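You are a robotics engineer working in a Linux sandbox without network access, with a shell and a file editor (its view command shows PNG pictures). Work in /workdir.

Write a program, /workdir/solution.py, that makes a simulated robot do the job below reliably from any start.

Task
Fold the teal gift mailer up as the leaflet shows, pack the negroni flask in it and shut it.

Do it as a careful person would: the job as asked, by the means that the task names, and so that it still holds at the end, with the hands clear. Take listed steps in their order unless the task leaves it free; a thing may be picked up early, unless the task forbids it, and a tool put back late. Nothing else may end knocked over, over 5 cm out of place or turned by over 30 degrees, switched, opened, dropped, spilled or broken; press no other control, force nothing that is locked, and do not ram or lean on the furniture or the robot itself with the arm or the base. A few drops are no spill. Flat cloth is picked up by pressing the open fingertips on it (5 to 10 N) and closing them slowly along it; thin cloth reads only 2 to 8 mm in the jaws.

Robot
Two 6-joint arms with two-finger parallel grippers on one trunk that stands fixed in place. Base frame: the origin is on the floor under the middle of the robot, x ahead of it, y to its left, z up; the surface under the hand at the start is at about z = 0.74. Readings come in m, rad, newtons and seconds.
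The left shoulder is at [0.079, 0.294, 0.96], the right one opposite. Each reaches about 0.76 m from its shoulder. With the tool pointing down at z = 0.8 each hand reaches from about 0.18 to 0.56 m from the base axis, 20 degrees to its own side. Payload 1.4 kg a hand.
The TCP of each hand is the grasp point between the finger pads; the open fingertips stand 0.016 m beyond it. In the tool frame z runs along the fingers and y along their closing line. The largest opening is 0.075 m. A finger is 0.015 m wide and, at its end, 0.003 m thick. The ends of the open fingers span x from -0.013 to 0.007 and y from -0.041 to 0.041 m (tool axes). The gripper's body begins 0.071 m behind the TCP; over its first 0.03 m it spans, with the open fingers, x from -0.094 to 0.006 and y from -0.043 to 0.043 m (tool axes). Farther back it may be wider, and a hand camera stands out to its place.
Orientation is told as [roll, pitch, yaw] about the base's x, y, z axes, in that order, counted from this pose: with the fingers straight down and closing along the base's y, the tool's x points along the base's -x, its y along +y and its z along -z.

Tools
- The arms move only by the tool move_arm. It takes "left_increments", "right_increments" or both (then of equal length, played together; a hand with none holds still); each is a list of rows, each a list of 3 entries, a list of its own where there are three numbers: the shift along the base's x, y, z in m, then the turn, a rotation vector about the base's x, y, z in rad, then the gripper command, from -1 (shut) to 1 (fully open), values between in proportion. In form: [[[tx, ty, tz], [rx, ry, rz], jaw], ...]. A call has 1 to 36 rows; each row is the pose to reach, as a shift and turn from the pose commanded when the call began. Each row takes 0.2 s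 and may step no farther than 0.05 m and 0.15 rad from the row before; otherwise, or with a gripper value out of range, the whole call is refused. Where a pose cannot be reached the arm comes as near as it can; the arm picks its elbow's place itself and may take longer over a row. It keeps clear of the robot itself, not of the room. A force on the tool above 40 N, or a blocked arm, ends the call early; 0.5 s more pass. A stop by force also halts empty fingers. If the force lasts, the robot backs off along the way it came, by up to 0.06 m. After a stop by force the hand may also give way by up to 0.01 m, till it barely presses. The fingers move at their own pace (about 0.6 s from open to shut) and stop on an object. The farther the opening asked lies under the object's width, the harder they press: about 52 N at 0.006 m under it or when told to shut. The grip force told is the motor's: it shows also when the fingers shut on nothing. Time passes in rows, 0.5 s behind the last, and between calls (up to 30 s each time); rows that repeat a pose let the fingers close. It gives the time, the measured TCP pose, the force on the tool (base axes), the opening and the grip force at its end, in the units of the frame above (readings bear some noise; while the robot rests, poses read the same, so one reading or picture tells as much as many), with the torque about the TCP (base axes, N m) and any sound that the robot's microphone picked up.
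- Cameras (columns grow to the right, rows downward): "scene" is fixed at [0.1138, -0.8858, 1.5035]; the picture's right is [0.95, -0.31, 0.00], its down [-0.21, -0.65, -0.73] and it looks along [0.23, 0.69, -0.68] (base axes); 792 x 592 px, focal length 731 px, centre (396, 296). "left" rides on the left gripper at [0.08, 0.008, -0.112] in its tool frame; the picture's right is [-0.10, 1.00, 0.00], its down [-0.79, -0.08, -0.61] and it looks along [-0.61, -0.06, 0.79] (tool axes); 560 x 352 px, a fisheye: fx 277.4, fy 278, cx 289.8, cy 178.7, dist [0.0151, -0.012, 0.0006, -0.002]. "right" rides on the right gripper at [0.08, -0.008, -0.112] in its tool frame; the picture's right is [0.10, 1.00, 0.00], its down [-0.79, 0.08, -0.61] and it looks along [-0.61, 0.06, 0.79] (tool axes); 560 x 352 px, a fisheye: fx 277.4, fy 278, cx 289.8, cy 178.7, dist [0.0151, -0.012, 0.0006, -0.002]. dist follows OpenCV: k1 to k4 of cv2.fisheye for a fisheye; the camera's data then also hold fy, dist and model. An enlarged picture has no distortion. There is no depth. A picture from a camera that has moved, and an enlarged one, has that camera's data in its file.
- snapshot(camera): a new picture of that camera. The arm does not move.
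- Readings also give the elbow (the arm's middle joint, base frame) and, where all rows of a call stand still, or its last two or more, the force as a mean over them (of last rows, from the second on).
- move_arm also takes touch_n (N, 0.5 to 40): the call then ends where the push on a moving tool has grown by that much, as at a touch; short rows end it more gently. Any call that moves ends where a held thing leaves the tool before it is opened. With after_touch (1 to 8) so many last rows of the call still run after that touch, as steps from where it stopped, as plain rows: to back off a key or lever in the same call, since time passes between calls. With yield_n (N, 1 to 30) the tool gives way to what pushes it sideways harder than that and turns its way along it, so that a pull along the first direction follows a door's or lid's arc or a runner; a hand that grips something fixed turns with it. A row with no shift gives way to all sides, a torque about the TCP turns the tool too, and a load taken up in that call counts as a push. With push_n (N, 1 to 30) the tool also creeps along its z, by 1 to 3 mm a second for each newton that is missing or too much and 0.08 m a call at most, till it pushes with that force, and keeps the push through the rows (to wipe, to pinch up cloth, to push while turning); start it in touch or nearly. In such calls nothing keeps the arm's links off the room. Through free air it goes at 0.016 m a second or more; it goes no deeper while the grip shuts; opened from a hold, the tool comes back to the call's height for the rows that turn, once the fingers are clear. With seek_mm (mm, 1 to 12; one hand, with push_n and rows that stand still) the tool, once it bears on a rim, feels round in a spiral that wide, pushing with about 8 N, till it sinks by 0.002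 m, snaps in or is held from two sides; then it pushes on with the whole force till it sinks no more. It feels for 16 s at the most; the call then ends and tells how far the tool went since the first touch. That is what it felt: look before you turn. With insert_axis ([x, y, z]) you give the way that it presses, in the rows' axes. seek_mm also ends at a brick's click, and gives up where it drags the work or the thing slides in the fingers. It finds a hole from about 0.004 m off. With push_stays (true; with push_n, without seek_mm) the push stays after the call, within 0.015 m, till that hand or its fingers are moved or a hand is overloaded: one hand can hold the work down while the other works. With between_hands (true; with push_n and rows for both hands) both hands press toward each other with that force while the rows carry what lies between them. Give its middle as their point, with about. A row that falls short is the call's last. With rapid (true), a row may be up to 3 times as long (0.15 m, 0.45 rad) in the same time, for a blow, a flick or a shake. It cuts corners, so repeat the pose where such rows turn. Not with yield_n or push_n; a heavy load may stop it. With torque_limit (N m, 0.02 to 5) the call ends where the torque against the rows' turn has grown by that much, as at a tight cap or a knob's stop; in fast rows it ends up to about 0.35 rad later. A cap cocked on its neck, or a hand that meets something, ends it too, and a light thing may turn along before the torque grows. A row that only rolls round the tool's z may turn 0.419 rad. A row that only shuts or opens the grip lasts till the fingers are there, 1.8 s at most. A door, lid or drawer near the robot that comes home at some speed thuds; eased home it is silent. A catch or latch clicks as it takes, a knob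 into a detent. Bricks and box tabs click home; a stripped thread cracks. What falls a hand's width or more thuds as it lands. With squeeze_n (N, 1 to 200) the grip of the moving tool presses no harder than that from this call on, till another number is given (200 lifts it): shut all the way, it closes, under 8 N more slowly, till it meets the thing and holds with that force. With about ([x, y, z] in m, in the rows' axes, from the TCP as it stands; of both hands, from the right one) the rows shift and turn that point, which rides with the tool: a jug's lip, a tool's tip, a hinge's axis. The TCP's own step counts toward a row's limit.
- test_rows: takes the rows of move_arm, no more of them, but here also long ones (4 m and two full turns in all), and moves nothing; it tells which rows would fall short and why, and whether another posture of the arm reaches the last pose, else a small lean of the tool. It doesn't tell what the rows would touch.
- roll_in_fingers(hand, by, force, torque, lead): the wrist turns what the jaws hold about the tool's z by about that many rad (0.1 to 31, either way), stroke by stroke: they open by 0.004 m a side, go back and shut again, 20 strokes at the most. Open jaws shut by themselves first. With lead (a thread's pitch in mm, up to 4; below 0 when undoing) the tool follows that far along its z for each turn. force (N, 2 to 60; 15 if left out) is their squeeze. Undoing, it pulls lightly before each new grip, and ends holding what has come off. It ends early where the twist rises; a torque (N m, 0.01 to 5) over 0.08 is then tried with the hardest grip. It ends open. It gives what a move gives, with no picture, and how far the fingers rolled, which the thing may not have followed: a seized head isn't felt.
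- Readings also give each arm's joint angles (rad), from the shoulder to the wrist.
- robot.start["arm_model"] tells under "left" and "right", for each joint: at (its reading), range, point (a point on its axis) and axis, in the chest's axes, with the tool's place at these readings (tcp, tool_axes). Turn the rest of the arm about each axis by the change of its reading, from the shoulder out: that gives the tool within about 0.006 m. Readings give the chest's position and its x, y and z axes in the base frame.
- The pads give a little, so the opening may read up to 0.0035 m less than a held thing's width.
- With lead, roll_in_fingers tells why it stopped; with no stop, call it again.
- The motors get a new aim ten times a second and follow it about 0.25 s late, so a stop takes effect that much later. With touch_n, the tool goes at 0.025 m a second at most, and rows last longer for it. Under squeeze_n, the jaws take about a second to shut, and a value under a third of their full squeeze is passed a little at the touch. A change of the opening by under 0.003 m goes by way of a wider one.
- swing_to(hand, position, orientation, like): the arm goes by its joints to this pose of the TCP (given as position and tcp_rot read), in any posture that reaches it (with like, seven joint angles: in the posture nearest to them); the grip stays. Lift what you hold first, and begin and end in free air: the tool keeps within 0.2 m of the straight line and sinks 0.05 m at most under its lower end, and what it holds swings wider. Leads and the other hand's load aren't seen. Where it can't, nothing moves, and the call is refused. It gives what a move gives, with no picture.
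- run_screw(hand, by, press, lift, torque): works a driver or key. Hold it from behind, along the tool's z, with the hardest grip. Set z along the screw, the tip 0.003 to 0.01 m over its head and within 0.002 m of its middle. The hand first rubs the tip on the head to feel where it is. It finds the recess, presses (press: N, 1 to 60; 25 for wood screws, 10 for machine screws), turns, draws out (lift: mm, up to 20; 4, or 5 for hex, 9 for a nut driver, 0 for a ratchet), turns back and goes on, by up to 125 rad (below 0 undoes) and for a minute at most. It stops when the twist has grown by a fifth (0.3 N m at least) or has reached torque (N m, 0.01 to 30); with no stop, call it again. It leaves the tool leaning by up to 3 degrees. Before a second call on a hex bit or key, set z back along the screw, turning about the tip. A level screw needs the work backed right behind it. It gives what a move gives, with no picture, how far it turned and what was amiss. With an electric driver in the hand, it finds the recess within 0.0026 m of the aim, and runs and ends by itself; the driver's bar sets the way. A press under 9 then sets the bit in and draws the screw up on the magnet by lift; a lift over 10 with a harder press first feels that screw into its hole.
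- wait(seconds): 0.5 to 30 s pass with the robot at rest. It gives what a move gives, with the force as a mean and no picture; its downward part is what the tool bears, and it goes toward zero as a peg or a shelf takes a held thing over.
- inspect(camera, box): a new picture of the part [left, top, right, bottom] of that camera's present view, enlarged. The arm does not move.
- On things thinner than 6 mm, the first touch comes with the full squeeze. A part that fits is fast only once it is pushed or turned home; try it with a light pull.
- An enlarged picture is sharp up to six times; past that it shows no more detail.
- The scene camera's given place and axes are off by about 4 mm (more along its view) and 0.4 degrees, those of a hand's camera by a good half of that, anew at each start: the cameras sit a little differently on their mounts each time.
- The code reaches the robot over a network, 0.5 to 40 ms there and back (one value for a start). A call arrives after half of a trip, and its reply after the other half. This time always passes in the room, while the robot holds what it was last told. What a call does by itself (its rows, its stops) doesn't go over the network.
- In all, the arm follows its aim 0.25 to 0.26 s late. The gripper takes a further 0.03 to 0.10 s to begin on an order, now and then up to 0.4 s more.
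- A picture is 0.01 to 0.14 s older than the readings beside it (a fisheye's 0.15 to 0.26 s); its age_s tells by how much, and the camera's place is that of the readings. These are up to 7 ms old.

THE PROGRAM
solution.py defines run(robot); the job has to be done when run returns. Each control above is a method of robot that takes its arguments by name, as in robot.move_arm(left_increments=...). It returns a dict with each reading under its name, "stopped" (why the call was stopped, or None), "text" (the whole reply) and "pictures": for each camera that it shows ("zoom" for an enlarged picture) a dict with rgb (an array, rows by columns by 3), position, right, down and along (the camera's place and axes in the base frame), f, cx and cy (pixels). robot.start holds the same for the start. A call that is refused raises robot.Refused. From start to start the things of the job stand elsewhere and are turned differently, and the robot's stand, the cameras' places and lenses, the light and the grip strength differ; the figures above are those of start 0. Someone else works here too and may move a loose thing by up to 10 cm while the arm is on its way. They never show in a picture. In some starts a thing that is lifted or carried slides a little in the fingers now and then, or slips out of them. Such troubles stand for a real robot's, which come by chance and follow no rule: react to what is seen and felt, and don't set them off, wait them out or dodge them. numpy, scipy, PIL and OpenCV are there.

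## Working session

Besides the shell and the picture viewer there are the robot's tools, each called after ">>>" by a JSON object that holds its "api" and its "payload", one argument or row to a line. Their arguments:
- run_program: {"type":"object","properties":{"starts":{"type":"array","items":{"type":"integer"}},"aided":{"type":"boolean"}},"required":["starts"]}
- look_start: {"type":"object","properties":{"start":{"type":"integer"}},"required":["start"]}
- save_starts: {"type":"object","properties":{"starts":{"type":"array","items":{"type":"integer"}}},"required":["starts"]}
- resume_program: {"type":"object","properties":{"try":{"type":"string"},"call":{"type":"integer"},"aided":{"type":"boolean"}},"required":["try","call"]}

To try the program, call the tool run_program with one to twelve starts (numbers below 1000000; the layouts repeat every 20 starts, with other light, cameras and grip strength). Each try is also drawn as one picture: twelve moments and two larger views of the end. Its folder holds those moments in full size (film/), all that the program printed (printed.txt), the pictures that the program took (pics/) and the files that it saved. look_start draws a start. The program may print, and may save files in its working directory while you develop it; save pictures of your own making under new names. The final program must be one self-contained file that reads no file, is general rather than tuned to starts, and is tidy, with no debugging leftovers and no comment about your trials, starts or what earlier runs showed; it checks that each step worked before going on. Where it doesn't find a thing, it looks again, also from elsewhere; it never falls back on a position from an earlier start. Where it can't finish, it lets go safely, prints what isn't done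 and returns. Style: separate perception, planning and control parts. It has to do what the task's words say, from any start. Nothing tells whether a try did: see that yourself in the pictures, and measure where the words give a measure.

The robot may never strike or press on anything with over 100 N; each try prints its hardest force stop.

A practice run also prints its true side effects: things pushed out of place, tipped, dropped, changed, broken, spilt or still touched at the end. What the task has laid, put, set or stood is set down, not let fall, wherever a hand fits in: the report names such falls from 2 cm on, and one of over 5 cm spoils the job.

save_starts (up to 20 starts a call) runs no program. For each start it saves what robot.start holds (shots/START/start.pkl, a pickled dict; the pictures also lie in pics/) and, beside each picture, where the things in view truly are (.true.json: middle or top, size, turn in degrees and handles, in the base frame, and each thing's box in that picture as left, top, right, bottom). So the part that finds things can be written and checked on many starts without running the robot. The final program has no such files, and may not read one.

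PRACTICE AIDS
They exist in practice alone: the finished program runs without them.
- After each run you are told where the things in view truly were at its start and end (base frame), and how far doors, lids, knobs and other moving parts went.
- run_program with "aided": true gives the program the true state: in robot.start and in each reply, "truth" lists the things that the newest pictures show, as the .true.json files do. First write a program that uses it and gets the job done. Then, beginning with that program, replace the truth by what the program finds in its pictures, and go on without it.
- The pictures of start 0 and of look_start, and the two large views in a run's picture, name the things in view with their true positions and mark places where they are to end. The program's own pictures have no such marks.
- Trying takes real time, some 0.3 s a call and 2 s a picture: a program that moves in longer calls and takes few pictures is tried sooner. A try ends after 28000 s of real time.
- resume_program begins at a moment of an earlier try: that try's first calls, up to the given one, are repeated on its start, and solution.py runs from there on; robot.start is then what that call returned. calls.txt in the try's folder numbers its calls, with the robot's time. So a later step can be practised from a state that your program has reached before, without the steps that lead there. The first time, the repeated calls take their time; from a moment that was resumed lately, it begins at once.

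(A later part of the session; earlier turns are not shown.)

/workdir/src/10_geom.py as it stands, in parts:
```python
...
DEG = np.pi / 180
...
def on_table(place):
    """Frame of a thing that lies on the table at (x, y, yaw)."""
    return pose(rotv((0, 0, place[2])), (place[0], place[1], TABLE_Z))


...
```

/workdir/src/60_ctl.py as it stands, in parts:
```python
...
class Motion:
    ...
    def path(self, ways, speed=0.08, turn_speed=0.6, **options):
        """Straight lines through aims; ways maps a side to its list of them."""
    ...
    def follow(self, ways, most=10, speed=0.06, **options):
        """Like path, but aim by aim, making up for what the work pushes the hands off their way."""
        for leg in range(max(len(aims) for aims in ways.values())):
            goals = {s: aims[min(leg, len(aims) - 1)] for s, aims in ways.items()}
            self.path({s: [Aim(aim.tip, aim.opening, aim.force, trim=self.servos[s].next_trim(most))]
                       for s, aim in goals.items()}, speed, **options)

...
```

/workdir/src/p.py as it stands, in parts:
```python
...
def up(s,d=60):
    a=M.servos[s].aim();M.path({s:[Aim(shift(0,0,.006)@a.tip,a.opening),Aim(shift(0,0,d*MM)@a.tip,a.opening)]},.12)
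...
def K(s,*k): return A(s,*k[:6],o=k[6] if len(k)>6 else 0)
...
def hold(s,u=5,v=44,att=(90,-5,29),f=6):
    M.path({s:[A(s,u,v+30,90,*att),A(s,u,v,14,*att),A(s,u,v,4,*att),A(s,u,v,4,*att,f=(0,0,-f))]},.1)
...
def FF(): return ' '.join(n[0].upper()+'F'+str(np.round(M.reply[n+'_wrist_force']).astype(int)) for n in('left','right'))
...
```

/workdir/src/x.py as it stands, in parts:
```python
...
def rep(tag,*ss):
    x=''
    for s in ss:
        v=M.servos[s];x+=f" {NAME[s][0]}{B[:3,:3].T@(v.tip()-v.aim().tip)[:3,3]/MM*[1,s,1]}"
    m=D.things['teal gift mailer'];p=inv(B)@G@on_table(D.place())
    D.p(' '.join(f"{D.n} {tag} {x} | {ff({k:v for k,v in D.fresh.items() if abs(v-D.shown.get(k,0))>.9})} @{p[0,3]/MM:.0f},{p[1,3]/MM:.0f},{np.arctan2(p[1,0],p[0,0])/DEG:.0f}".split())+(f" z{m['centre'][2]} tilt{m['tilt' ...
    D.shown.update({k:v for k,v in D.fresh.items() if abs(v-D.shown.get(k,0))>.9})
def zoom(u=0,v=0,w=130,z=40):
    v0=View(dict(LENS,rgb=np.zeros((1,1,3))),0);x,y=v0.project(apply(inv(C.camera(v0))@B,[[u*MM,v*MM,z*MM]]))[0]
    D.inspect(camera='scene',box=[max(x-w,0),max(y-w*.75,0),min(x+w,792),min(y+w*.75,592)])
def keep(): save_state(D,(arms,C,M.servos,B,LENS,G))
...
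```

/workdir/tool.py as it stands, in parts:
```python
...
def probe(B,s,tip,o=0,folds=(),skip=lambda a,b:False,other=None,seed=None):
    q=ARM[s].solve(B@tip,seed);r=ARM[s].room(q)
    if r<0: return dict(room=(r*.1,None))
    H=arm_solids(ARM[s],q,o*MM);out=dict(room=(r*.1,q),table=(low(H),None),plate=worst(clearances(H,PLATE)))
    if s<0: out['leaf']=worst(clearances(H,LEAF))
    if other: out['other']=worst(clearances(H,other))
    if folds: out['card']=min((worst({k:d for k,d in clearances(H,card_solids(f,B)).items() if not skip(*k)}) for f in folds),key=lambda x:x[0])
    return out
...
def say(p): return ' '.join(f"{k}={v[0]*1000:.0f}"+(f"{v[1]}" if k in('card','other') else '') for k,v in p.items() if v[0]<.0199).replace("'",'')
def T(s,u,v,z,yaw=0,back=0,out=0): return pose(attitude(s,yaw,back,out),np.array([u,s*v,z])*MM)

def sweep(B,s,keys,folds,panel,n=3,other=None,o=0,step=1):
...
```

```bash
cd /workdir && cat src/dev.py src/x.py src/p.py src/e6.py build.sh dry.py show.sh
```

```text
import faulthandler,sys,traceback
np.set_printoptions(precision=1,suppress=True,linewidth=220)
SHORT={'front wall':'front','back wall':'back','lid':'lid','tuck flap':'flap'}
for _s in SIDES:
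    for a,b in(('front ear','front ear'),('back ear','back ear'),('lid wing','wing'),('outer wall','outer'),('wall top','top'),('inner wall','inner')): SHORT[NAME[_s]+' '+a]=(b,_s)
def nm(k): return k if isinstance(k,str) else ('L' if k[1]>0 else 'R')+k[0].replace('front ','f').replace('back ','b')
def ff(d): return ' '.join(f'{nm(k)}={v:.1f}' if abs(v)<10 else f'{nm(k)}={v:.0f}' for k,v in d.items())
class Dev:
    def __init__(s,robot,limit=1500):
        s.r=robot;s.start=robot.start;s.Refused=robot.Refused;s.t0=time.time();s.limit=limit;s.n=0;s.folds={};s.things={};s.log=[];s.f=open('dev.txt','w');s.t=0;s.fresh={}
        s.note(robot.start);s.arm()
    def arm(s): faulthandler.dump_traceback_later(400,exit=True,file=s.f)
    def p(s,*a): print(*a,file=s.f,flush=True)
    def note(s,o):
        s.fresh={}
        for t in o.get('truth') or []:
            s.things[t['name']]=t
            if t['name'][17:] in SHORT: s.fresh[SHORT[t['name'][17:]]]=t['now']
        s.folds.update(s.fresh);s.t=o.get('time',s.t)
    def place(s):
        m=s.things['teal gift mailer'];return np.r_[m['centre'][:2],(m['yaw']+90)*DEG]
    def __getattr__(s,name):
        def call(**k):
            if time.time()-s.t0>s.limit: raise SystemExit('dev time limit')
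            s.arm();o=getattr(s.r,name)(**k);s.n+=1;s.note(o)
            t=[x for x in o['text'].split('\n') if x and not x.startswith(('left_','right_','chest','time','stops so','taken')) and 'allow a turn' not in x and 'its own' not in x]
            if t: s.p('  !!',s.n,name,t)
            return o
        return call
class _P(pickle.Pickler):
    def persistent_id(s,o): return o.__name__ if isinstance(o,type) and globals().get(o.__name__) is o else ('DEV' if isinstance(o,Dev) else None)
def save_state(D,obj):
    _P(open(f'state_{D.n}.pkl','wb')).dump((obj,D.n,D.folds,D.things));D.p('== checkpoint',D.n)
def load_state(D,path):
    class U(pickle.Unpickler):
        def persistent_load(s,n): return D if n=='DEV' else globals()[n]
    import io,base64,zlib
    obj,D.n,D.folds,D.things=U(io.BytesIO(zlib.decompress(base64.b64decode(path))) if len(path)>300 else open(path,'rb')).load();return obj
STATE=None
def A(s,u,v,z,yaw=0,back=0,out=0,f=(0,0,0),o=0): return Aim(B@pose(attitude(s,yaw,back,out),np.array([u,s*v,z])*MM),o*MM,B[:3,:3]@(np.array(f)*[1,s,1]))
def W(s): return (inv(B)@M.servos[s].tip())[:3,3]/MM*[1,s,1]
def rep(tag,*ss):
    x=''
    for s in ss:
        v=M.servos[s];x+=f" {NAME[s][0]}{B[:3,:3].T@(v.tip()-v.aim().tip)[:3,3]/MM*[1,s,1]}"
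    m=D.things['teal gift mailer'];p=inv(B)@G@on_table(D.place())
    D.p(' '.join(f"{D.n} {tag} {x} | {ff({k:v for k,v in D.fresh.items() if abs(v-D.shown.get(k,0))>.9})} @{p[0,3]/MM:.0f},{p[1,3]/MM:.0f},{np.arctan2(p[1,0],p[0,0])/DEG:.0f}".split())+(f" z{m['centre'][2]} tilt{m['tilt']}" if m['tilt']>0.5 or m['centre'][2]>.7425 else ''))
    D.shown.update({k:v for k,v in D.fresh.items() if abs(v-D.shown.get(k,0))>.9})
def zoom(u=0,v=0,w=130,z=40):
    v0=View(dict(LENS,rgb=np.zeros((1,1,3))),0);x,y=v0.project(apply(inv(C.camera(v0))@B,[[u*MM,v*MM,z*MM]]))[0]
    D.inspect(camera='scene',box=[max(x-w,0),max(y-w*.75,0),min(x+w,792),min(y+w*.75,592)])
def keep(): save_state(D,(arms,C,M.servos,B,LENS,G))
def retrue():
    global B
    B=G@on_table(D.place())
def run(robot):
    global D,M,C,B,arms,LENS,G
    D=robot=Dev(robot);D.shown={}
    try:
        M=Motion.__new__(Motion);M.robot=D;M.reply=D.start
        arms,C,M.servos,B,LENS,*G=load_state(D,STATE)
        for v in M.servos.values(): v.trim=getattr(v,'trim',0.)
        D.snapshot(camera='scene');G=G[0] if G else B@inv(on_table(D.place()))
        experiment()
    except (Failed,AssertionError): D.p("FAILED",[(f.name,f.line[:50]) for f in traceback.extract_tb(sys.exc_info()[2])[1:4]],sys.exc_info()[1]);zoom()
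def close(s,y=0,w=46):
    v0=View(dict(model='fisheye',dist=[0.0151,-0.012,0.0006,-0.002],f=277.4,fy=278,cx=289.8,cy=178.7,rgb=np.zeros((1,1,3))),s)
    x,y=v0.project(apply(inv(arms[s].mount)@TIP,[[0,y*MM,0]]))[0];D.inspect(camera=NAME[s],box=[x-w,y-w*.63,x+w,y+w*.63])
def pad(s,u,v,z,out,back=0,f=(0,0,0),o=30):
    """aim such that the outer pad's edge is at v and the lowest corner at z"""
    a=A(s,u,v,z,0,back,out,f=f,o=o);R=a.tip[:3,:3];e=R@[0,s*o/2,0]
    lowest=min((R@[x,s*(o/2+y),0])[2] for x in(-5,4) for y in(0,2))
    a.tip[:3,3]-=np.r_[e[:2],lowest]*MM;return a
def padat(s,ref,aim): return np.array(ref)+B[:3,:3].T@(M.servos[s].tip()-aim.tip)[:3,3]/MM*[1,s,1]
def pry(s,u,hinge,r,out=12,f=11,top=38,back=0):
    def P(t,d,z,f=0): return pad(s,u,hinge+(r+d)*np.cos(t*DEG),z+(r+d)*np.sin(t*DEG),out,back,(0,-f*np.cos(t*DEG),-f*np.sin(t*DEG)))
    for k in range(3):
        M.path({s:[P(0,10,25),P(0,4,5),P(0,3,-4)]},.08);z0=padat(s,(0,0,0),P(0,0,0))[2]
        M.path({s:[P(0,-4,z0-1,f/2),P(0,-4,z0-1.5,f),P(0,-4,z0-1.5,f)]},.04);seat=padat(s,(0,0,0),P(0,0,z0))
        M.path({s:[P(t,-4,z0,f) for t in (1,2,*np.linspace(0,top,5)[1:])]},.04)
        e=padat(s,(0,0,0),P(top,-4,z0));rep(f'pry z0 {z0:.1f} seat {seat} o {M.servos[s].read_opening/MM:.1f}',s)
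        if e[1]>-6: D.wait(seconds=1.5)
        M.path({s:[P(top,6,z0+2),P(top-4,16,z0)]},.06);rep('off')
        if e[1]>-6: return
    raise Failed('pry')
def holder(s,u,v,att=(90,0,25),f=12):
    M.swing({s:A(s,u,v,70,*att)});M.path({s:[A(s,u,v,14,*att),A(s,u,v,4,*att),A(s,u,v,4,*att,f=(0,0,-f))]})
def up(s,d=60):
    a=M.servos[s].aim();M.path({s:[Aim(shift(0,0,.006)@a.tip,a.opening),Aim(shift(0,0,d*MM)@a.tip,a.opening)]},.12)
DRY=0
def fork(wall,w,e,g,r,h,o,n=0):
    F=panel_frames({wall:w,(wall+' ear',1):e},B)[wall+' ear',1];sg=1 if wall=='back' else -1
    z=-np.array([sg*np.sin(g*DEG),np.cos(g*DEG),0]);y=np.array([0,0,-1.])
    return Aim(F@pose(np.c_[np.cross(y,z),y,z],np.array([sg*(54+h),90+r,1.3+n])*MM),o*MM)
def L(s,u,r,t): return A(s,u,90+r*np.cos(t*DEG)-10.6,r*np.sin(t*DEG)+10.6,0,0,45,o=30)
def park(s): M.swing({s:A(s,-70,260,150,0,-10,10)})

def drag(x,y,yaw=0):
    global B
    M.swing({s:A(s,10,80,60,0,0,10) for s in SIDES});M.path({s:[A(s,10,80,12,0,0,10),A(s,10,80,1,0,0,10)] for s in SIDES})
    B=on_table((x,y,yaw*DEG));M.path({s:[A(s,10,80,1,0,0,10)] for s in SIDES});M.path({s:[A(s,10,80,10,0,0,10),A(s,10,100,70,0,0,10)] for s in SIDES});rep('drag');retrue()
def leeway(s,aims):
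    m=arms[s];q=M.servos[s].wanted;r=9
    for a in aims:
        q=m.solve(a.tip,q);r=min(r,m.room(q))
        if r<0: break
    return r
def lowest(a): return min(apply(at,so.corners)[:,2].min() for k,(so,at) in hand_solids(a.tip,a.opening).items() if k[-1]!=0)-TABLE_Z
def stroke(wall,r,h,keys,hold):
    """keys: (w,e,g,dx,yaw)"""
    global B
    sg=1 if wall=='back' else -1;B0=B;g0=keys[0][2];c=12
    def P(w,e,g,dx,yaw,o=0,back=0):
        global B
        B=shift(dx*MM,0,0)@B0@shift(sg*.054,.1,0)@delta(np.r_[0,0,0,0,0,yaw*DEG])@shift(-sg*.054,-.1,0)
        a=fork(wall,w,e,g,r+c*np.cos(g0*DEG)+(back-c)*np.cos(g*DEG),h+c*np.sin(g0*DEG)+(back-c)*np.sin(g*DEG),o);B=B0
        a.lift=max(0,.013-lowest(a));a.tip[2,3]+=a.lift;return a
    for i,(a,b) in enumerate(zip(keys,keys[1:])):
        K=[P(*k) for k in np.linspace(a,b,5)[1:]];lw=leeway(1,K)/DEG
        M.path({1:K},.05,.5);rep('%s lift%.0f room%.0f o%.1f F%s'%(b[:3],K[-1].lift/MM,lw,M.servos[1].read_opening/MM,M.reply['left_wrist_force']),1)
        if DRY: print(b,K[-1].lift/MM,lw,(M.servos[1].joints/DEG).round())
        if i+1 in hold: zoom();D.wait(seconds=hold[i+1]);rep('held')
    M.path({1:[P(*b,26),P(*b,26,55)]},.06);rep('free')
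    B=shift(b[3]*MM,0,0)@B0;retrue()
    M.path({1:[A(1,sg*45,190,110,0,0,20)]},.1)
def take_ear(wall,e,g,r,h):
    sg=1 if wall=='back' else -1;u=sg*76
    M.swing({1:pad(1,u,150,40,12)});holder(-1,*((-30,30,(90,0,25)) if sg<0 else (22,20,(90,-22,22))),f=11)
    pry(1,u,90,51)
    M.path({1:[L(1,u,64,14),L(1,u,58,4)]},.06)
    M.path({1:[L(1,u,43,5),L(1,u,43,14),L(1,u,43,26),L(1,u,42,38),L(1,u,41,47),fork(wall,0,50,3,30,24,24,9),fork(wall,0,e,g/2,24,26,24,9),fork(wall,0,e,g,r,h,24,9)]},.04);rep('fork',1);assert DRY or D.folds[wall+' ear',1]>20
    M.path({1:[fork(wall,0,e,g,r,h,0)]*2});rep('clamp %.1f'%(M.servos[1].read_opening/MM),1);zoom(u,90,90)
    up(-1,75);park(-1)
def K(s,*k): return A(s,*k[:6],o=k[6] if len(k)>6 else 0)
def drag2(x,y,yaw=0):
    global B
    at=(90,-5,33)
    M.swing({s:A(s,0,80,90,*at) for s in SIDES});M.path({s:[A(s,0,52,45,*at),A(s,0,52,12,*at),A(s,0,52,1,*at)] for s in SIDES})
    B=on_table((x,y,yaw*DEG));M.path({s:[A(s,0,52,1,*at)] for s in SIDES});M.path({s:[A(s,0,52,12,*at),A(s,0,70,90,*at)] for s in SIDES});rep('drag');retrue()
def hold(s,u=5,v=44,att=(90,-5,29),f=6):
    M.path({s:[A(s,u,v+30,90,*att),A(s,u,v,14,*att),A(s,u,v,4,*att),A(s,u,v,4,*att,f=(0,0,-f))]},.1)
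def arc(sg,e,r,z,*att): return (sg*(54+z*.17-r*np.sin(e*DEG)),90+r*np.cos(e*DEG),z+r*np.sin(e*DEG)*.17,*att)
def ears(s):
    M.path({s:[K(s,15,165,90,15,-10,45)]},.1,.6);hold(-s,f=3)
    M.path({s:[K(s,70,175,45,15,-5,56),K(s,*arc(1,-38,42,26,15,0,57))]},.1)
    M.follow({s:[K(s,*arc(1,e,32,25,*a)) for e,*a in((-8,15,0,57),(25,20,-15,55),(55,45,-28,47),(85,75,-28,40),(108,90,-25,37),(124,90,-25,37),(128,90,-25,37))]});D.wait(seconds=5);rep('bear',s)
    M.path({s:[K(s,*k) for k in[(24,85,30,90,-25,37),(20,130,35,90,-15,37),(-10,135,85,90,0,30),(-85,125,80,90,-5,30),arc(-1,-38,42,26,90,-8,35)]]},.12)
    M.follow({s:[K(s,*arc(-1,e,32,25,90,b,35)) for e,b in((-8,-8),(25,-8),(55,-5),(85,0),(108,0),(124,0),(128,0))]});D.wait(seconds=5);rep('fear',s)
    M.path({s:[K(s,*k) for k in[(-25,85,30,90,0,35),(-20,130,35,90,0,35),(-10,130,90,90,-5,30)]]},.12);up(-s,85);D.snapshot(camera=NAME[s]);rep('done')
def rollpt(s,O,b,r,out,o,u=-8,back=-16,n=3):
    d=lambda a:np.array([np.cos(a*DEG),np.sin(a*DEG)])
    v,z=np.array([93.2,1.3])+55.1*d(O)+6.9*d(O+b/2)+r*d(O+b)+n*d(O+b-90)
    a=K(s,u,v,z,0,back,out,o);a.tip[:3,3]+=a.tip[:3,:3]@[0,s*(o/2)*MM,0];return a
def side_up(s):
    M.path({s:[K(s,-10,190,90,0,-16,15),pad(s,-2,220,35,12,-8)]},.15,1);hold(-s,-5,28,(0,-18,6),f=6)
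    d=lambda a:np.array([np.cos(a*DEG),np.sin(a*DEG)])
    def P(O,b,dr,z,f=0):
        v,h=np.array([93.2,z])+55.1*d(O)+6.9*d(O+b/2)+(54.6+dr)*d(O+b)
        return pad(s,-2,v,h,12,-8-O/6,(0,*(-f*d(O+b))))
    M.path({s:[P(0,0,10,25),P(0,0,4,5),P(0,0,3,-4)]},.08);z0=padat(s,(0,0,0),P(0,0,0,0))[2]
    M.path({s:[P(0,0,-4,z0-1,6),P(0,0,-4,z0-1.5,12),P(0,0,-4,z0-1.5,12)]},.04);rep('seat',s)
    M.path({s:[P(O,b,-4,z0,12) for O,b in((0,1),(0,2),(1,10),(2,20),(4,30),(8,38))]},.04);rep('pry',s)
    for k in ((16,42,-5,z0,8),(30,42,-7,z0,4),(45,42,-12,0,0),(60,44,-16,0,0),(78,48,-17,0,0)): M.path({s:[P(*k)]},.05);rep(f'{k[:2]} {FF()}',s)
    D.wait(seconds=2);M.path({s:[P(55,30,-14,0),P(45,22,-10,0),P(45,22,25,0)]},.08);rep('up')
    M.path({s:[K(s,-8,195,85,0,-16,40),rollpt(s,22,20,42,40,0)]});rep('behind')
def side_roll(s):
    steps(s,[rollpt(s,*k) for k in((50,30,41,35,0),(70,42,40,25,18),(86,55,39,15,36))])
    steps(s,[rollpt(s,*k) for k in((90,80,38,6,54),(90,105,38,0,58),(90,130,38,0,48),(90,150,38,0,34),(90,168,38,0,20))],cams=[s],most=12)
    M.path({s:[K(s,-8,89.8,20,0,-16,0,0)]*3});rep('shut %.1f'%(M.servos[s].read_opening/MM),s);D.wait(seconds=2);D.snapshot(camera=NAME[s]);rep('')
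    M.path({s:[K(s,-8,89.8,20,0,-16,0,30),K(s,-25,90,90,0,-16,0,30)]});D.snapshot(camera=NAME[s]);rep('free');up(-s,85);zoom()
def carry(x,y,yaw=0,s=1):
    global B
    def P(z,o,lift=0): return K(s,-54-z*.17,28,z+lift,90,-10,10,o)
    M.swing({s:P(85,36)});M.path({s:[P(24,36),P(24,0),P(24,0),P(24,0,3)]},.1);rep('grip',s)
    B=on_table((x,y,yaw*DEG));M.path({s:[P(24,0,3),P(24,0),P(24,30),P(85,30)]});rep('carry');retrue()
def FF(): return ' '.join(n[0].upper()+'F'+str(np.round(M.reply[n+'_wrist_force']).astype(int)) for n in('left','right'))
def steps(s,keys,speed=.06,cams=(),most=10):
    for k in keys:
        M.follow({s:[k if isinstance(k,Aim) else K(s,*k)]},most,speed)
        for c in cams: D.snapshot(camera=NAME[c]) if c else zoom()
        v=M.servos[s];f=np.linalg.pinv(v.model.jacobian(v.joints)[:3].T)@(v.trim*v.STIFFNESS);rep(f'{np.round(W(s)).astype(int)} t{np.round(f).astype(int)} {FF()}',s)
def experiment():
    side_up(1);keep();side_roll(1);keep()
#!/bin/bash
# build.sh [-s run call] files...
cd /workdir; S=""
if [ "$1" = -s ]; then S=$(ls runs/$2*/state_$3.pkl); echo $S; shift 3; fi
cat src/[0-9]*.py src/dev.py "$@" > solution.py
[ -n "$S" ] && python3 -c "import base64,zlib;print('STATE=%r'%base64.b64encode(zlib.compress(open('$S','rb').read())).decode())" >> solution.py
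python3 -m py_compile solution.py
import solution as S, os
from solution import *
import tool as TL
os.makedirs('/tmp/dry',exist_ok=True)
st=pickle.load(open('shots/0/start.pkl','rb'));os.chdir('/tmp/dry')
def play(self,rows,**kw):
    count=max(len(a) for a in rows.values());worst={};self.robot.n+=1
    for i in range(count):
        for s,a in rows.items():
            a=a[min(i,len(a)-1)];v=self.servos[s]
            if np.abs(a.joints-v.joints).max()>.3: worst['jump',s]=-np.abs(a.joints-v.joints).max()
            v.joints=v.wanted=v.sent=a.joints;v.opening=v.read_opening=a.opening;v.force=a.force
            r=v.model.room(a.joints)
            if r<0.06: worst['room',s]=min(worst.get(('room',s),1),r/10)
        H={s:TL.arm_solids(v.model,v.joints,v.opening) for s,v in self.servos.items()}
        c=clearances(H[1],H[-1],0.008)
        for s in rows:
            c.update(clearances(H[s],TL.PLATE,0.008))
            if s<0: c.update(clearances(H[s],TL.LEAF,0.015))
            if getattr(S,'EXPECT',None): c.update({((s,k[0]),k[1]):d for k,d in clearances(H[s],{k:v for k,v in card_solids(S.EXPECT[0],S.B).items() if k not in S.EXPECT[1]},0.004).items() if k[0][-1]!=0 or k[1] in S.EXPECT[0]})
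            for k,(so,at) in H[s].items():
                z=apply(at,so.corners)[:,2].min()-TABLE_Z
                if z<(-0.006 if k[-1]==0 else 0.006): c[k,'table']=z
        for k,d in c.items(): worst[k]=min(worst.get(k,1),d)
    if worst: print(self.robot.n,[f.line[:50] for f in traceback.extract_stack() if f.name not in('play','path','swing','go')][-1],str([(k,round(float(d)*1000)) for k,d in sorted(worst.items(),key=lambda x:x[1])[:3]]).replace("'",''))
Motion.play=play;Motion.look=lambda s,*a:[]
S.zoom=S.rep=S.keep=S.retrue=lambda *a,**k:None
S.DRY=1;Dev.p=lambda s,*a:print(*a)
class R:
    start=st;Refused=KeyError
    def __getattr__(s,n): return lambda **k:dict(st,text='')
S.run(R());print('dry done')
#!/bin/bash
cd /workdir; date; R=$(ls -d runs/* | tail -1); cat $R/dev.txt; python3 montage.py pics/m.png ${1:-3} ${2:-480} $(ls $R/pics/*${4:-zoom}.png | tail -${3:-12})
```

```bash
cd /workdir && cat tool.py s3.py montage.py && cat runs/046_start0/dev.txt && ls runs/046_start0/pics | tail -30; ls pics
```

```text
import glob
for _f in sorted(glob.glob('src/[1-6]*.py')): exec(open(_f).read())
import itertools
np.set_printoptions(precision=1,suppress=True,linewidth=200)
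st=pickle.load(open('shots/0/start.pkl','rb'))
ARM={s:ArmModel(st,s) for s in SIDES}
PLATE={'plate':(loft((850,-90,152,-470,470),(895,-90,152,-470,470),spacing=0.02),np.eye(4))}
def leaflet(k):
    a,b=pickle.load(open('/workdir/lay.pkl','rb'))[k][:2];t=(b-a)/np.linalg.norm(b-a);n=np.array([-t[1],t[0],0])
    a=b-t*max(.42,np.linalg.norm(b-a))
    return Solid([p+o for p in(a,b) for o in(0*n,.2*n,.1*n+[0,0,.28])],0.02),np.eye(4)
LEAF={('leaf',k):leaflet(k) for k in (0,5,6,14,17)}
_ball=np.array([v for v in itertools.product((-1,0,1),repeat=3) if any(v)],float);BALL=Solid(_ball/np.linalg.norm(_ball,axis=1)[:,None]*.04,1)
def arm_solids(model,q,opening):
    H=hand_solids(model.tip(q),opening);p=model.chain(q)[2]
    for i,c in enumerate([p[4],p[3],(p[3]+p[4])/2,.8*p[3]+.2*p[2],.6*p[3]+.4*p[2]]): H['wrist',i]=(BALL,shift(*c))
    return H
def low(H): return min(apply(at,so.corners)[:,2].min()-TABLE_Z+(0.006 if k[0]=='finger' and k[-1]==0 else 0) for k,(so,at) in H.items())
def worst(c): return min(((d,k) for k,d in c.items()),key=lambda x:x[0],default=(0.02,None))
def probe(B,s,tip,o=0,folds=(),skip=lambda a,b:False,other=None,seed=None):
    q=ARM[s].solve(B@tip,seed);r=ARM[s].room(q)
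    if r<0: return dict(room=(r*.1,None))
    H=arm_solids(ARM[s],q,o*MM);out=dict(room=(r*.1,q),table=(low(H),None),plate=worst(clearances(H,PLATE)))
    if s<0: out['leaf']=worst(clearances(H,LEAF))
    if other: out['other']=worst(clearances(H,other))
    if folds: out['card']=min((worst({k:d for k,d in clearances(H,card_solids(f,B)).items() if not skip(*k)}) for f in folds),key=lambda x:x[0])
    return out
def score(p): return min(v[0] for v in p.values())*1000
def say(p): return ' '.join(f"{k}={v[0]*1000:.0f}"+(f"{v[1]}" if k in('card','other') else '') for k,v in p.items() if v[0]<.0199).replace("'",'')
def T(s,u,v,z,yaw=0,back=0,out=0): return pose(attitude(s,yaw,back,out),np.array([u,s*v,z])*MM)

def sweep(B,s,keys,folds,panel,n=3,other=None,o=0,step=1):
    f=dict(folds);q=None
    for a,b in zip(keys[:1]+keys,keys):
        W={}
        for k in np.linspace(a,b,n+1)[1:]:
            t=T(s,*k[:6]);o=k[6] if len(k)>6 else 0;H=hand_solids(B@t,o*MM)
            for _ in range(60):
                c=clearances(H,{panel:card_solids(f,B)[panel]},0.0)
                if not c: break
                f[panel]=f.get(panel,0)+step;last=worst(c)[1][0]
            p=probe(B,s,t,o,[f],lambda a,b:b==panel,other,q);q=p['room'][1]
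            for kk,v in p.items():
                if v[0]<W.get(kk,(9,))[0]: W[kk]=v
        print(np.array(b).round().astype(int),'->',f.get(panel,0),say(W))
    return f
def held(B,s,*k,o=0): return arm_solids(ARM[s],ARM[s].solve(B@T(s,*k)),o*MM)
from tool import *
B=on_table((.36,.07,-12*DEG));F={'front':78,'back':77}
for s in (-1,):
    hk=(5,44,3,90,-5,29);O=held(B,-s,*hk)
    def arc(sg,e,r,z,*att): return (sg*(54+z*.22-r*np.sin(e*DEG)),90+r*np.cos(e*DEG),z,*att)
    for yaw,outs,backs in((90,(50,50,48,44,40,37,37),(0,0,-8,-18,-23,-23,-23)),(45,(55,55,52,48,44,40,40),(0,0,-10,-20,-25,-28,-28)),(0,(58,58,55,52,50,50,50),(0,0,-10,-20,-25,-25,-25))):
      K=[(85,175,50,yaw,0,outs[0])]+[arc(1,e,r,24,yaw,b,o) for (e,r),b,o in zip(((-38,41),(-8,32),(25,32),(55,32),(85,32),(110,32),(130,32)),backs,outs)]
      f=sweep(B,s,K,F,('back ear',s),other=O)
import sys
from PIL import Image, ImageDraw
def montage(files,out,cols=3,w=528):
    ims=[Image.open(f).convert('RGB') for f in files]
    h=max(int(im.size[1]*w/im.size[0]) for im in ims)
    rows=(len(ims)+cols-1)//cols
    W=Image.new('RGB',(w*cols,h*rows))
    for i,(im,f) in enumerate(zip(ims,files)):
        im=im.resize((w,int(im.size[1]*w/im.size[0])),Image.LANCZOS)
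        ImageDraw.Draw(im).text((3,3),f.split('/')[-1],fill=(255,255,0))
        W.paste(im,((i%cols)*w,(i//cols)*h))
    W.save(out)
if __name__=='__main__':
    montage(sys.argv[4:],sys.argv[1],int(sys.argv[2]),int(sys.argv[3]))
193 seat l[-2.6 4.1 0.9] | front=79 Rfear=79 back=72 Rbear=77 Lfear=81 Lbear=78 Rwing=1.2 @-0,0,0
194 pry l[-2.4 1.5 -3.2] | Linner=15 Ltop=21 Louter=6.2 Lwing=1.3 @0,-1,0
195 (16, 42) LF[2 3 0] RF[-4 -3 16] l[-2.5 2.3 -3.5] | Linner=14 Ltop=29 Louter=13 @0,-1,0
196 (30, 42) LF[ 3 1 -1] RF[-4 -4 17] l[-2. 3.7 -3.6] | Ltop=34 Louter=24 @0,-1,0
197 (45, 42) LF[3 1 0] RF[-3 -4 16] l[-1.8 3.8 -0.6] | Linner=12 Ltop=35 Louter=39 @0,-1,0
198 (60, 44) LF[2 1 2] RF[-4 -3 16] l[-1.6 3.5 -0.9] | Ltop=48 Louter=47 @0,-1,0
199 (78, 48) LF[2 0 2] RF[-3 -3 16] l[-1.5 2.7 0.7] | Ltop=53 Lfear=82 Louter=65 Lbear=80 @0,-1,0
201 up | Linner=1.3 Ltop=27 Lfear=81 Lbear=78 Louter=33 @0,-1,0
202 behind | @0,-1,0
== checkpoint 202
203 [ -7 141 91] t[ 0 -1 0] LF[ 0 -1 -2] RF[-3 -2 16] l[ 0.9 -1.1 1. ] | Ltop=30 Louter=49 @0,-1,0
204 [ -7 106 97] t[ 0 -1 0] LF[ 0 1 -1] RF[-2 -3 16] l[ 0.2 -1.7 2.1] | Linner=5.0 Ltop=40 front=78 Louter=68 Lfear=83 Lbear=81 @0,-1,0
205 [-8 81 85] t[ 0 0 -1] LF[-4 0 2] RF[-2 -2 16] l[-0.5 -1.9 -0.1] | Linner=9.7 Ltop=54 Lfear=86 Louter=79 Lbear=85 @0,-1,0
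207 [-7 75 69] t[ 0 0 -1] LF[-2 1 2] RF[-2 -1 15] l[ 0.6 -3.3 0.5] | Linner=17 Ltop=65 Louter=85 Lfear=88 Lbear=88 @0,-1,0
209 [-7 78 54] t[ 0 1 -1] LF[-3 0 4] RF[-3 -2 15] l[ 0.5 -1.1 0.5] | Linner=44 Ltop=61 Louter=84 @0,-1,0
211 [-7 82 37] t[ 0 2 -1] LF[-1 0 4] RF[-2 -2 16] l[ 0.6 2. -0.1] | Ltop=44 Linner=86 Louter=87 @0,-1,0
213 [-6 80 29] t[ 0 1 -1] LF[-1 0 9] RF[-2 -2 14] l[ 1.8 -1.8 1.8] | Linner=98 Louter=88 Lfear=89 Lbear=89 @-0,0,0
215 [-6 85 26] t[ 0 1 -2] LF[-5 0 27] RF[-2 -1 15] l[ 2. -0.6 5.7] | Linner=113 Ltop=39 Louter=90 @-0,0,0
216 shut 19.9 l[ 1.9 -3.9 6.8] | Linner=117 back=73 @-0,0,0
218 | Ltop=42 back=74 @-0,0,0
220 free | Linner=66 Ltop=34 Lfear=81 Louter=51 Lbear=78 @-0,0,0
  !! 221 move_arm ['the right forearm leant on something, up to 7 N']
== checkpoint 222
234_scene.json
234_scene.png
253_left.json
253_left.png
255_left.json
255_left.png
257_left.json
257_left.png
259_left.json
259_left.png
261_left.json
261_left.png
265_left.json
265_left.png
267_left.json
267_left.png
269_zoom.json
269_zoom.png
all0.png
all1.png
lay.png
m.png
m2.png
rect.png
rect_raw.png
```

View /workdir/pics/m.png

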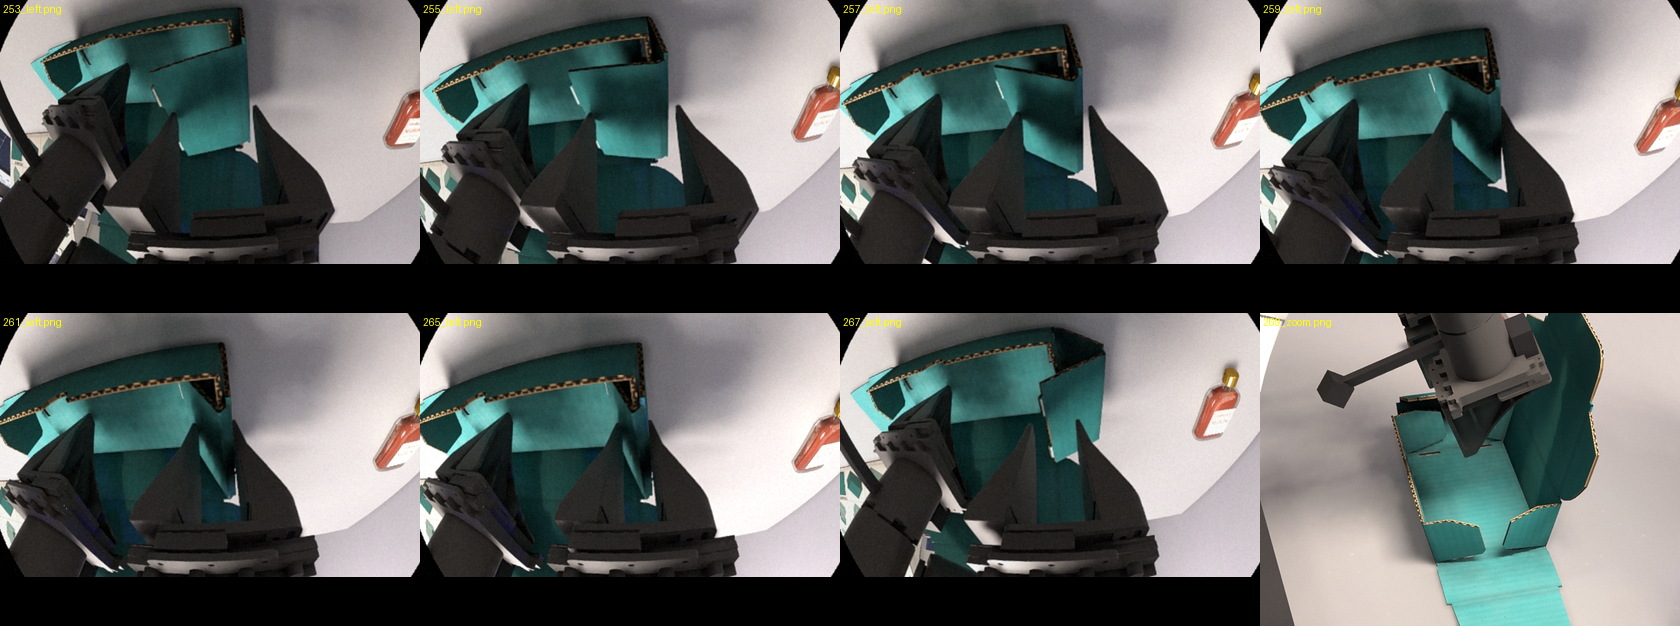

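View /workdir/start0/pics/000_scene.png

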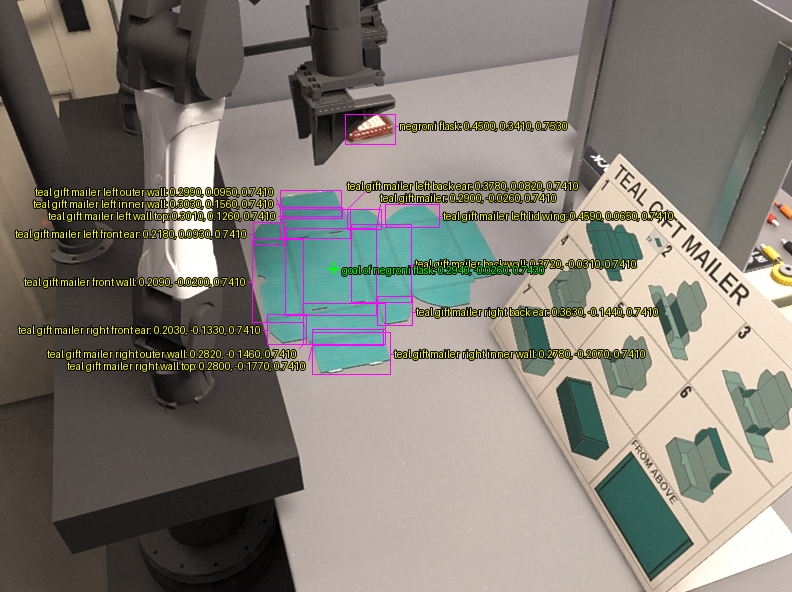

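```bash
cd /workdir && cat runs/038*/dev.txt | tail -22 | cut -c1-170; cat runs/039*/dev.txt | tail -16 | cut -c1-170
cat >> src/p.py <<'E'
def upright(s):
    M.path({s:[K(s,15,175,90,15,-10,45)]},.1,.6);hold(-s,0,44,(90,-12,29),f=3)
    M.path({s:[K(s,70,150,50,15,-5,56),K(s,82,100,36,15,0,57),K(s,78,82,34,15,0,57)]},.1)
    for u in (60,55,51): M.follow({s:[K(s,u,82,35,15,0,57)]},5);rep(f'b{u} {FF()}',s)
    D.wait(seconds=4);rep('held')
    M.path({s:[K(s,66,82,35,15,0,57)]},.02);rep('rel')
    M.path({s:[K(s,*k) for k in[(70,150,45,15,-5,56),(-10,150,70,60,0,40),(-82,125,60,90,-5,30),(-78,75,38,90,-12,25)]]},.12)
    for u in (-62,-57,-53): M.follow({s:[K(s,u,75,39,90,-12,25)]},5);rep(f'f{u} {FF()}',s)
    D.wait(seconds=4);rep('held')
    M.path({s:[K(s,-70,75,39,90,-12,25)]},.02);rep('rel')
    M.path({s:[K(s,-75,120,80,90,-5,30)]},.12);up(-s,85);D.wait(seconds=10);zoom();rep('done')
E
cat > src/e6.py <<'E'
def experiment():
    rep('start');upright(1);keep()
E
./build.sh -s 045 188 src/x.py src/p.py src/e6.py && timeout 250 python3 dry.py
```

```text
71 pry z0 -2.7 seat [-2. -4.9 0.6] o 30.5 l[-2. 2.2 -0. ] | Lfear=33 @0,0,-0
73 off | Lfear=13 @0,0,-0
75 fork l[-10.2 3.6 -4.6] | Lfear=43 @0,0,-0
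76 clamp 2.2 l[-4. 1.1 -1.6] | Lfear=49 front=2.0 @0,0,-0
== checkpoint 79
80 (50, 42, 20) lift8 room32 o2.2 F[-1.6, -1.5, 1.5] l[ 9.5 -2. -1. ] | Lfear=39 front=42 back=4.2 @-2,-8,-4 z0.746 tilt4
81 (95, 10, 20) lift54 room18 o2.2 F[2.2, 1.1, -1.7] l[0.4 0.3 1.1] | Lfear=25 Louter=-9.2 Ltop=-5.0 Linner=-4.3 front=77 lid=3.5 @-3,14,15 z0.786 tilt15
83 held | @-2,14,15 z0.786 tilt15
84 (95, 5, 72) lift0 room15 o2.5 F[-0.6, 0.9, 2.5] l[ 5.8 -19.6 15.1] | Louter=-1.9 Ltop=-1.6 Linner=-1.6 front=88 back=-0.1 Rinner=1.3 Rtop=1.9 lid=0.4 Router=2.8 @-6,6,
86 held | Lfear=24 @-5,6,17 z0.75 tilt4
87 (120, 0, 72) lift0 room14 o2.2 F[-1.3, -0.4, 2.1] l[ 13.8 -11.2 3.1] | Lfear=9.7 Louter=-3.1 Ltop=-0.7 front=115 Rfear=-1.4 @-25,-0,9 z0.745 tilt2
88 (150, 0, 72) lift20 room3 o2.2 F[-1.1, 0.3, 3.8] l[ 6.6 -2.4 -1.6] | Lfear=-1.7 Louter=0.7 Linner=-0.0 Lbear=1.9 front=136 back=8.3 Lwing=2.0 Router=-0.0 lid=1.6 @-58,
90 held | Ltop=0.3 Rfear=-2.7 @-60,4,2 z0.758 tilt11
91 (120, 0, 72) lift0 room12 o2.2 F[1.8, -0.2, -0.9] l[-1.7 -1.3 2.7] | Lfear=-3.2 front=118 back=2.0 Rfear=-1.4 lid=0.0 @-66,1,-3 z0.744 tilt2
92 (86, 0, 72) lift0 room7 o2.2 F[1.8, 0.3, -0.9] l[-4.6 -2.4 1.9] | Lfear=-6.7 front=87 back=-0.1 Router=1.5 Rbear=1.4 @-59,-4,-7 z0.744 tilt1
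93 free | Lfear=5.1 front=80 @-57,-6,-8
96 end | @-0,0,-0
== checkpoint 96
107 fork l[ 6.7 1.4 -3.4] | Lbear=41 @5,1,-1
108 clamp 2.2 l[4.2 0. 0.1] | Lbear=47 back=1.3 @5,1,-1
== checkpoint 111
112 (50, 42, 10) lift0 room40 o2.2 F[1.4, 0.2, -0.7] l[-8.9 -2.7 0.7] | Lbear=40 back=45 Rinner=1.1 @-3,-4,1 z0.743 tilt2
113 (92, 12, 22) lift41 room18 o2.2 F[-2.7, -2.0, 3.1] l[-5.6 -5.6 8.1] | Lbear=22 back=74 Rwing=1.3 Rtop=2.1 @-7,15,-14 z0.768 tilt13
115 held | back=77 Rinner=2.1 @-7,15,-14 z0.768 tilt12
116 (100, 5, 38) lift8 room22 o2.5 F[-1.9, 0.4, 3.7] l[ -4. -14.3 14.8] | Lbear=18 back=96 Rtop=3.4 @-3,8,-17 z0.755 tilt6
118 held | @-3,8,-17 z0.754 tilt6
119 (125, 0, 38) lift15 room24 o2.2 F[0.2, -0.7, 3.4] l[-8.5 -5.7 1. ] | Lbear=-7.2 Louter=1.1 back=115 @34,-7,4 z0.75 tilt9
120 (158, 0, 38) lift35 room11 o2.2 F[-0.9, 0.0, 6.1] l[-8.4 -3.5 -1.1] | Lbear=-3.0 Louter=2.1 back=136 Rinner=1.2 Rtop=1.2 @30,6,-7 z0.763 tilt20
122 held | @32,7,-8 z0.763 tilt22
123 (120, 0, 38) lift13 room13 o2.2 F[0.6, -0.2, -3.1] l[ 4.1 -0.7 5. ] | Lbear=-11 Louter=1.0 back=114 @57,-3,8 z0.75 tilt9
124 (86, 0, 38) lift3 room27 o2.2 F[-2.9, 0.0, 2.8] l[ 7.4 -9.3 9.8] | Lbear=-13 back=90 Rbear=-0.3 @56,-18,13 z0.748 tilt4
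125 free | Lbear=-0.8 Louter=0.0 back=78 @55,-21,13
128 end | @-0,0,-0
== checkpoint 128
runs/045_start0/state_188.pkl
dry done
```

>>> {"api": "resume_program", "payload": {
  "try": "045_start0",
  "call": 188,
  "aided": true
}}

```text
start 0: the program ran to its end; ended at 353 s after 19 calls; force stops 0; side effects: none; picture: runs/047_start0/film.png
truly, at the start (base frame, m): teal gift mailer middle [0.29, -0.026, 0.741], turned -94.0 degrees; negroni flask middle [0.45, 0.341, 0.753], turned 97.0 degrees; teal gift mailer inside top [0.294, -0.026, 0.743], turned -94.0 degrees; teal gift mailer left inner wall middle [0.303, 0.156, 0.741], turned to 0.0 degrees (shut 90.0, open 0.0); teal gift mailer left wall top middle [0.301, 0.126, 0.741], turned to 0.0 degrees (shut 90.0, open 0.0); teal gift mailer left outer wall middle [0.299, 0.095, 0.741], turned to -0.0 degrees (shut 90.0, open 0.0); teal gift mailer left back ear middle [0.378, 0.082, 0.741], turned to 0.0 degrees (shut 90.0, open 0.0); teal gift mailer right outer wall middle [0.282, -0.146, 0.741], turned to -0.0 degrees (shut 90.0, open 0.0); teal gift mailer right front ear middle [0.203, -0.133, 0.741], turned to -0.0 degrees (shut 90.0, open 0.0); teal gift mailer front wall middle [0.209, -0.02, 0.741], turned to 0.0 degrees (shut 90.0, open 0.0); teal gift mailer left front ear middle [0.218, 0.093, 0.741], turned to -0.0 degrees (shut 90.0, open 0.0); teal gift mailer right wall top middle [0.28, -0.177, 0.741], turned to 0.0 degrees (shut 90.0, open 0.0); teal gift mailer left lid wing middle [0.459, 0.065, 0.741], turned to 0.0 degrees (shut 90.0, open 0.0); teal gift mailer right back ear middle [0.363, -0.144, 0.741], turned to 0.0 degrees (shut 90.0, open 0.0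); teal gift mailer back wall middle [0.372, -0.031, 0.741], turned to -0.0 degrees (shut 90.0, open 0.0); teal gift mailer right inner wall middle [0.278, -0.207, 0.741], turned to 0.0 degrees (shut 90.0, open 0.0)
truly, at the end (base frame, m): teal gift mailer middle [0.383, 0.042, 0.741], turned -96.0 degrees; negroni flask middle [0.452, 0.347, 0.753], turned 94.0 degrees; teal gift mailer inside top [0.387, 0.042, 0.743], turned -96.0 degrees; teal gift mailer left front ear middle [0.357, 0.139, 0.771], turned to 81.0 degrees (shut 90.0, open 0.0); teal gift mailer right front ear middle [0.338, -0.048, 0.771], turned to 79.3 degrees (shut 90.0, open 0.0); teal gift mailer right back ear middle [0.411, -0.056, 0.772], turned to 77.1 degrees (shut 90.0, open 0.0); teal gift mailer right lid wing middle [0.452, -0.067, 0.847], turned to 1.1 degrees (shut 90.0, open 0.0); teal gift mailer lid middle [0.463, 0.034, 0.846], turned to -0.5 degrees (shut 90.0, open 0.0); teal gift mailer front wall middle [0.325, 0.049, 0.768], turned to 80.4 degrees (shut 90.0, open 0.0); teal gift mailer back wall middle [0.443, 0.036, 0.768], turned to 76.1 degrees (shut 90.0, open 0.0); teal gift mailer right outer wall middle [0.37, -0.078, 0.742], turned to 0.0 degrees (shut 90.0, open 0.0); teal gift mailer left outer wall middle [0.395, 0.163, 0.742], turned to 0.0 degrees (shut 90.0, open 0.0); teal gift mailer left wall top middle [0.399, 0.193, 0.742], turned to 0.3 degrees (shut 90.0, open 0.0); teal gift mailer left back ear middle [0.43, 0.133, 0.772], turned to 78.0 degrees (shut 90.0, open 0.0); teal gift mailer left inner wall middle [0.402, 0.224, 0.742], turned to 0.1 degrees (shut 90.0, open 0.0); teal gift mailer tuck flap middle [0.481, 0.032, 0.92], turned to 0.8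 degrees (shut 90.0, open 0.0)
truly, parts that move: teal gift mailer left inner wall turns from 90 (shut) to 0 (open) degrees: 0 at the start, 0 to 0.1 on the way, 0.1 at the end; teal gift mailer left wall top turns from 90 (shut) to 0 (open) degrees: 0 at the start, 0 to 0.3 on the way, 0.3 at the end; teal gift mailer left outer wall turns from 90 (shut) to 0 (open) degrees: -0 at the start, -0 to 0.1 on the way, 0 at the end; teal gift mailer left back ear turns from 90 (shut) to 0 (open) degrees: 0 at the start, 0 to 78 on the way, 78 at the end; teal gift mailer right outer wall turns from 90 (shut) to 0 (open) degrees: -0 at the start, -0 to -0 on the way, 0 at the end; teal gift mailer right front ear turns from 90 (shut) to 0 (open) degrees: -0 at the start, -0 to 79.3 on the way, 79.3 at the end; teal gift mailer front wall turns from 90 (shut) to 0 (open) degrees: 0 at the start, 0 to 91.8 on the way, 80.4 at the end; teal gift mailer left front ear turns from 90 (shut) to 0 (open) degrees: -0 at the start, -0 to 81.1 on the way, 81 at the end
```

```bash
cd /workdir && ./show.sh 2 600 2
```

```text
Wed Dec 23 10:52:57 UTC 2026
189 start | front=79 Lfear=81 Lbear=78 Rfear=79 back=72 Lwing=1.3 Rbear=77 Rinner=1.0 @-0,0,0
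193 b60 LF[ 5 1 -4] RF[-3 -4 17] l[ 3.4 -0. -0.1] | Lwing=0.3 back=90 Rwing=1.2 @2,0,0
194 b55 LF[ 6 2 -1] RF[-4 -4 17] l[ 5.7 -0.3 -0.2] | back=93 @2,0,0
195 b51 LF[8 2 1] RF[-4 -3 17] l[ 6. 1.4 -0.6] | @-0,1,1
196 held | @-0,2,1
197 rel | back=83 @-0,2,1
199 f-62 LF[-3 0 0] RF[-4 -4 14] l[ 0.9 0.8 -0.3] | front=88 back=78 @1,2,1
200 f-57 LF[-4 1 2] RF[-4 -4 14] l[-2.1 0. -1. ] | @1,2,1
201 f-53 LF[-3 1 1] RF[-3 -3 11] l[-0.5 -0.3 -0.3] | front=92 back=76 @4,3,0
202 held | @4,3,0
203 rel | front=80 @4,3,0
207 done | @5,3,-1
== checkpoint 207
```

```bash
cd /workdir && tail -3 runs/041*/dev.txt; cat > s4.py <<'E'
from tool import *
B=on_table((.37,.05,0));F={'front':78,'back':77}
def warc(sg,w,r,v,n,*att): return (sg*(54+r*np.cos(w*DEG)+n*np.sin(w*DEG)),v,1.3+r*np.sin(w*DEG)-n*np.cos(w*DEG),*att)
for hk in((0,175,3,90,0,45),(0,180,3,0,0,15),(0,165,3,-90,0,0),(0,190,3,90,0,35)):
  print(hk,say(probe(B,-1,T(-1,*hk),70 if hk[3] else 0,[dict(F,back=w) for w in range(80,160,10)])))
for att in ((15,12,57),(0,12,55),(0,10,50)):
    print(att);sweep(B,1,[(95,170,50,*att)]+[warc(1,w,42,72,n,*att) for w,n in((55,6),(78,6),(100,6),(125,5),(145,4),(158,3))],F,'back')
for att in ((90,-25,15),(90,-20,30)):
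    print(att);sweep(B,1,[(-90,60,90,*att)]+[warc(-1,w,42,45,n,*att) for w,n in((60,4),(78,4),(100,4),(125,4),(145,3),(158,3))],dict(F,back=90),'front')
E
python3 s4.py
```

```text
== checkpoint 132
  !! 135 move_arm ['stopped in row 17 (right hand): the force on the tool passed its limit at 40 N (the readings are from after the stop); the commanded pose is now the measured one']
FAILED [('experiment', 'ears(1);retrue();ears(-1);zoom();retrue();keep()'), ('ears', 'M.path({s:[K(s,*k) for k in[(52,168,45,90,-22,42,6'), ('path', 'self.play(rows, **options)')] an arm was stopped on its way
(0, 175, 3, 90, 0, 45) table=5 leaf=13 card=-1((finger, -1, 0), (inner, -1))
(0, 180, 3, 0, 0, 15) table=8 leaf=12 card=-0((finger, -1, 0), (inner, -1))
(0, 165, 3, -90, 0, 0) room=6 table=9 leaf=16 card=-17(camera, (wing, -1))
(0, 190, 3, 90, 0, 35) table=6 leaf=18 card=-1((finger, 1, 0), (inner, -1))
(15, 12, 57)
[ 95 170  50  15  12  57] -> 77 room=0
[83 72 32 15 12 57] -> 77 room=17 card=-3(rail, (wing, 1))
[69 72 41 15 12 57] -> 81 card=-8(rail, (wing, 1))
[53 72 44 15 12 57] -> 102 card=-1(rail, (wing, 1))
[34 72 39 15 12 57] -> 129 card=4((finger, 1, 0), (back ear, 1))
[22 72 29 15 12 57] -> 149 card=5((finger, 1, 0), (back ear, 1))
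[16 72 20 15 12 57] -> 162 card=5((finger, 1, 0), (back ear, 1))
(0, 12, 55)
[ 95 170  50   0  12  55] -> 77 room=2
[83 72 32  0 12 55] -> 77 room=19 card=8(rail, (wing, 1))
[69 72 41  0 12 55] -> 80 card=-2(rail, (wing, 1))
[53 72 44  0 12 55] -> 103 card=2((finger, 1, 0), (back ear, 1))
[34 72 39  0 12 55] -> 128 card=4((finger, 1, 0), (back ear, 1))
[22 72 29  0 12 55] -> 148 table=18 card=6((finger, 1, 0), (back ear, 1))
[16 72 20  0 12 55] -> 161 table=9 card=6((finger, 1, 0), (back ear, 1))
(0, 10, 50)
[ 95 170  50   0  10  50] -> 77 room=18
[83 72 32  0 10 50] -> 77 card=3(rail, (wing, 1))
[69 72 41  0 10 50] -> 81 card=-6(rail, (wing, 1))
[53 72 44  0 10 50] -> 103 card=2((finger, 1, 0), (back ear, 1))
[34 72 39  0 10 50] -> 128 card=5((finger, 1, 0), (back ear, 1))
[22 72 29  0 10 50] -> 148 card=6((finger, 1, 0), (back ear, 1))
[16 72 20  0 10 50] -> 161 card=6((finger, 1, 0), (back ear, 1))
(90, -25, 15)
[-90  60  90  90 -25  15] -> 78 
[-78  45  36  90 -25  15] -> 78 
[-67  45  42  90 -25  15] -> 79 
[-51  45  43  90 -25  15] -> 101 
[-33  45  38  90 -25  15] -> 125 
[-21  45  28  90 -25  15] -> 146 
[-16  45  20  90 -25  15] -> 158 card=14((finger, -1, 0), floor)
(90, -20, 30)
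[-90  60  90  90 -20  30] -> 78 
[-78  45  36  90 -20  30] -> 78 card=18((finger, 1, 1), (front ear, 1))
[-67  45  42  90 -20  30] -> 79 card=18((finger, 1, 1), (front ear, 1))
[-51  45  43  90 -20  30] -> 102 card=17((finger, -1, 1), (front ear, 1))
[-33  45  38  90 -20  30] -> 127 card=18((finger, 1, 1), (front ear, 1))
[-21  45  28  90 -20  30] -> 148 
[-16  45  20  90 -20  30] -> 160 card=13((finger, -1, 0), floor)
```

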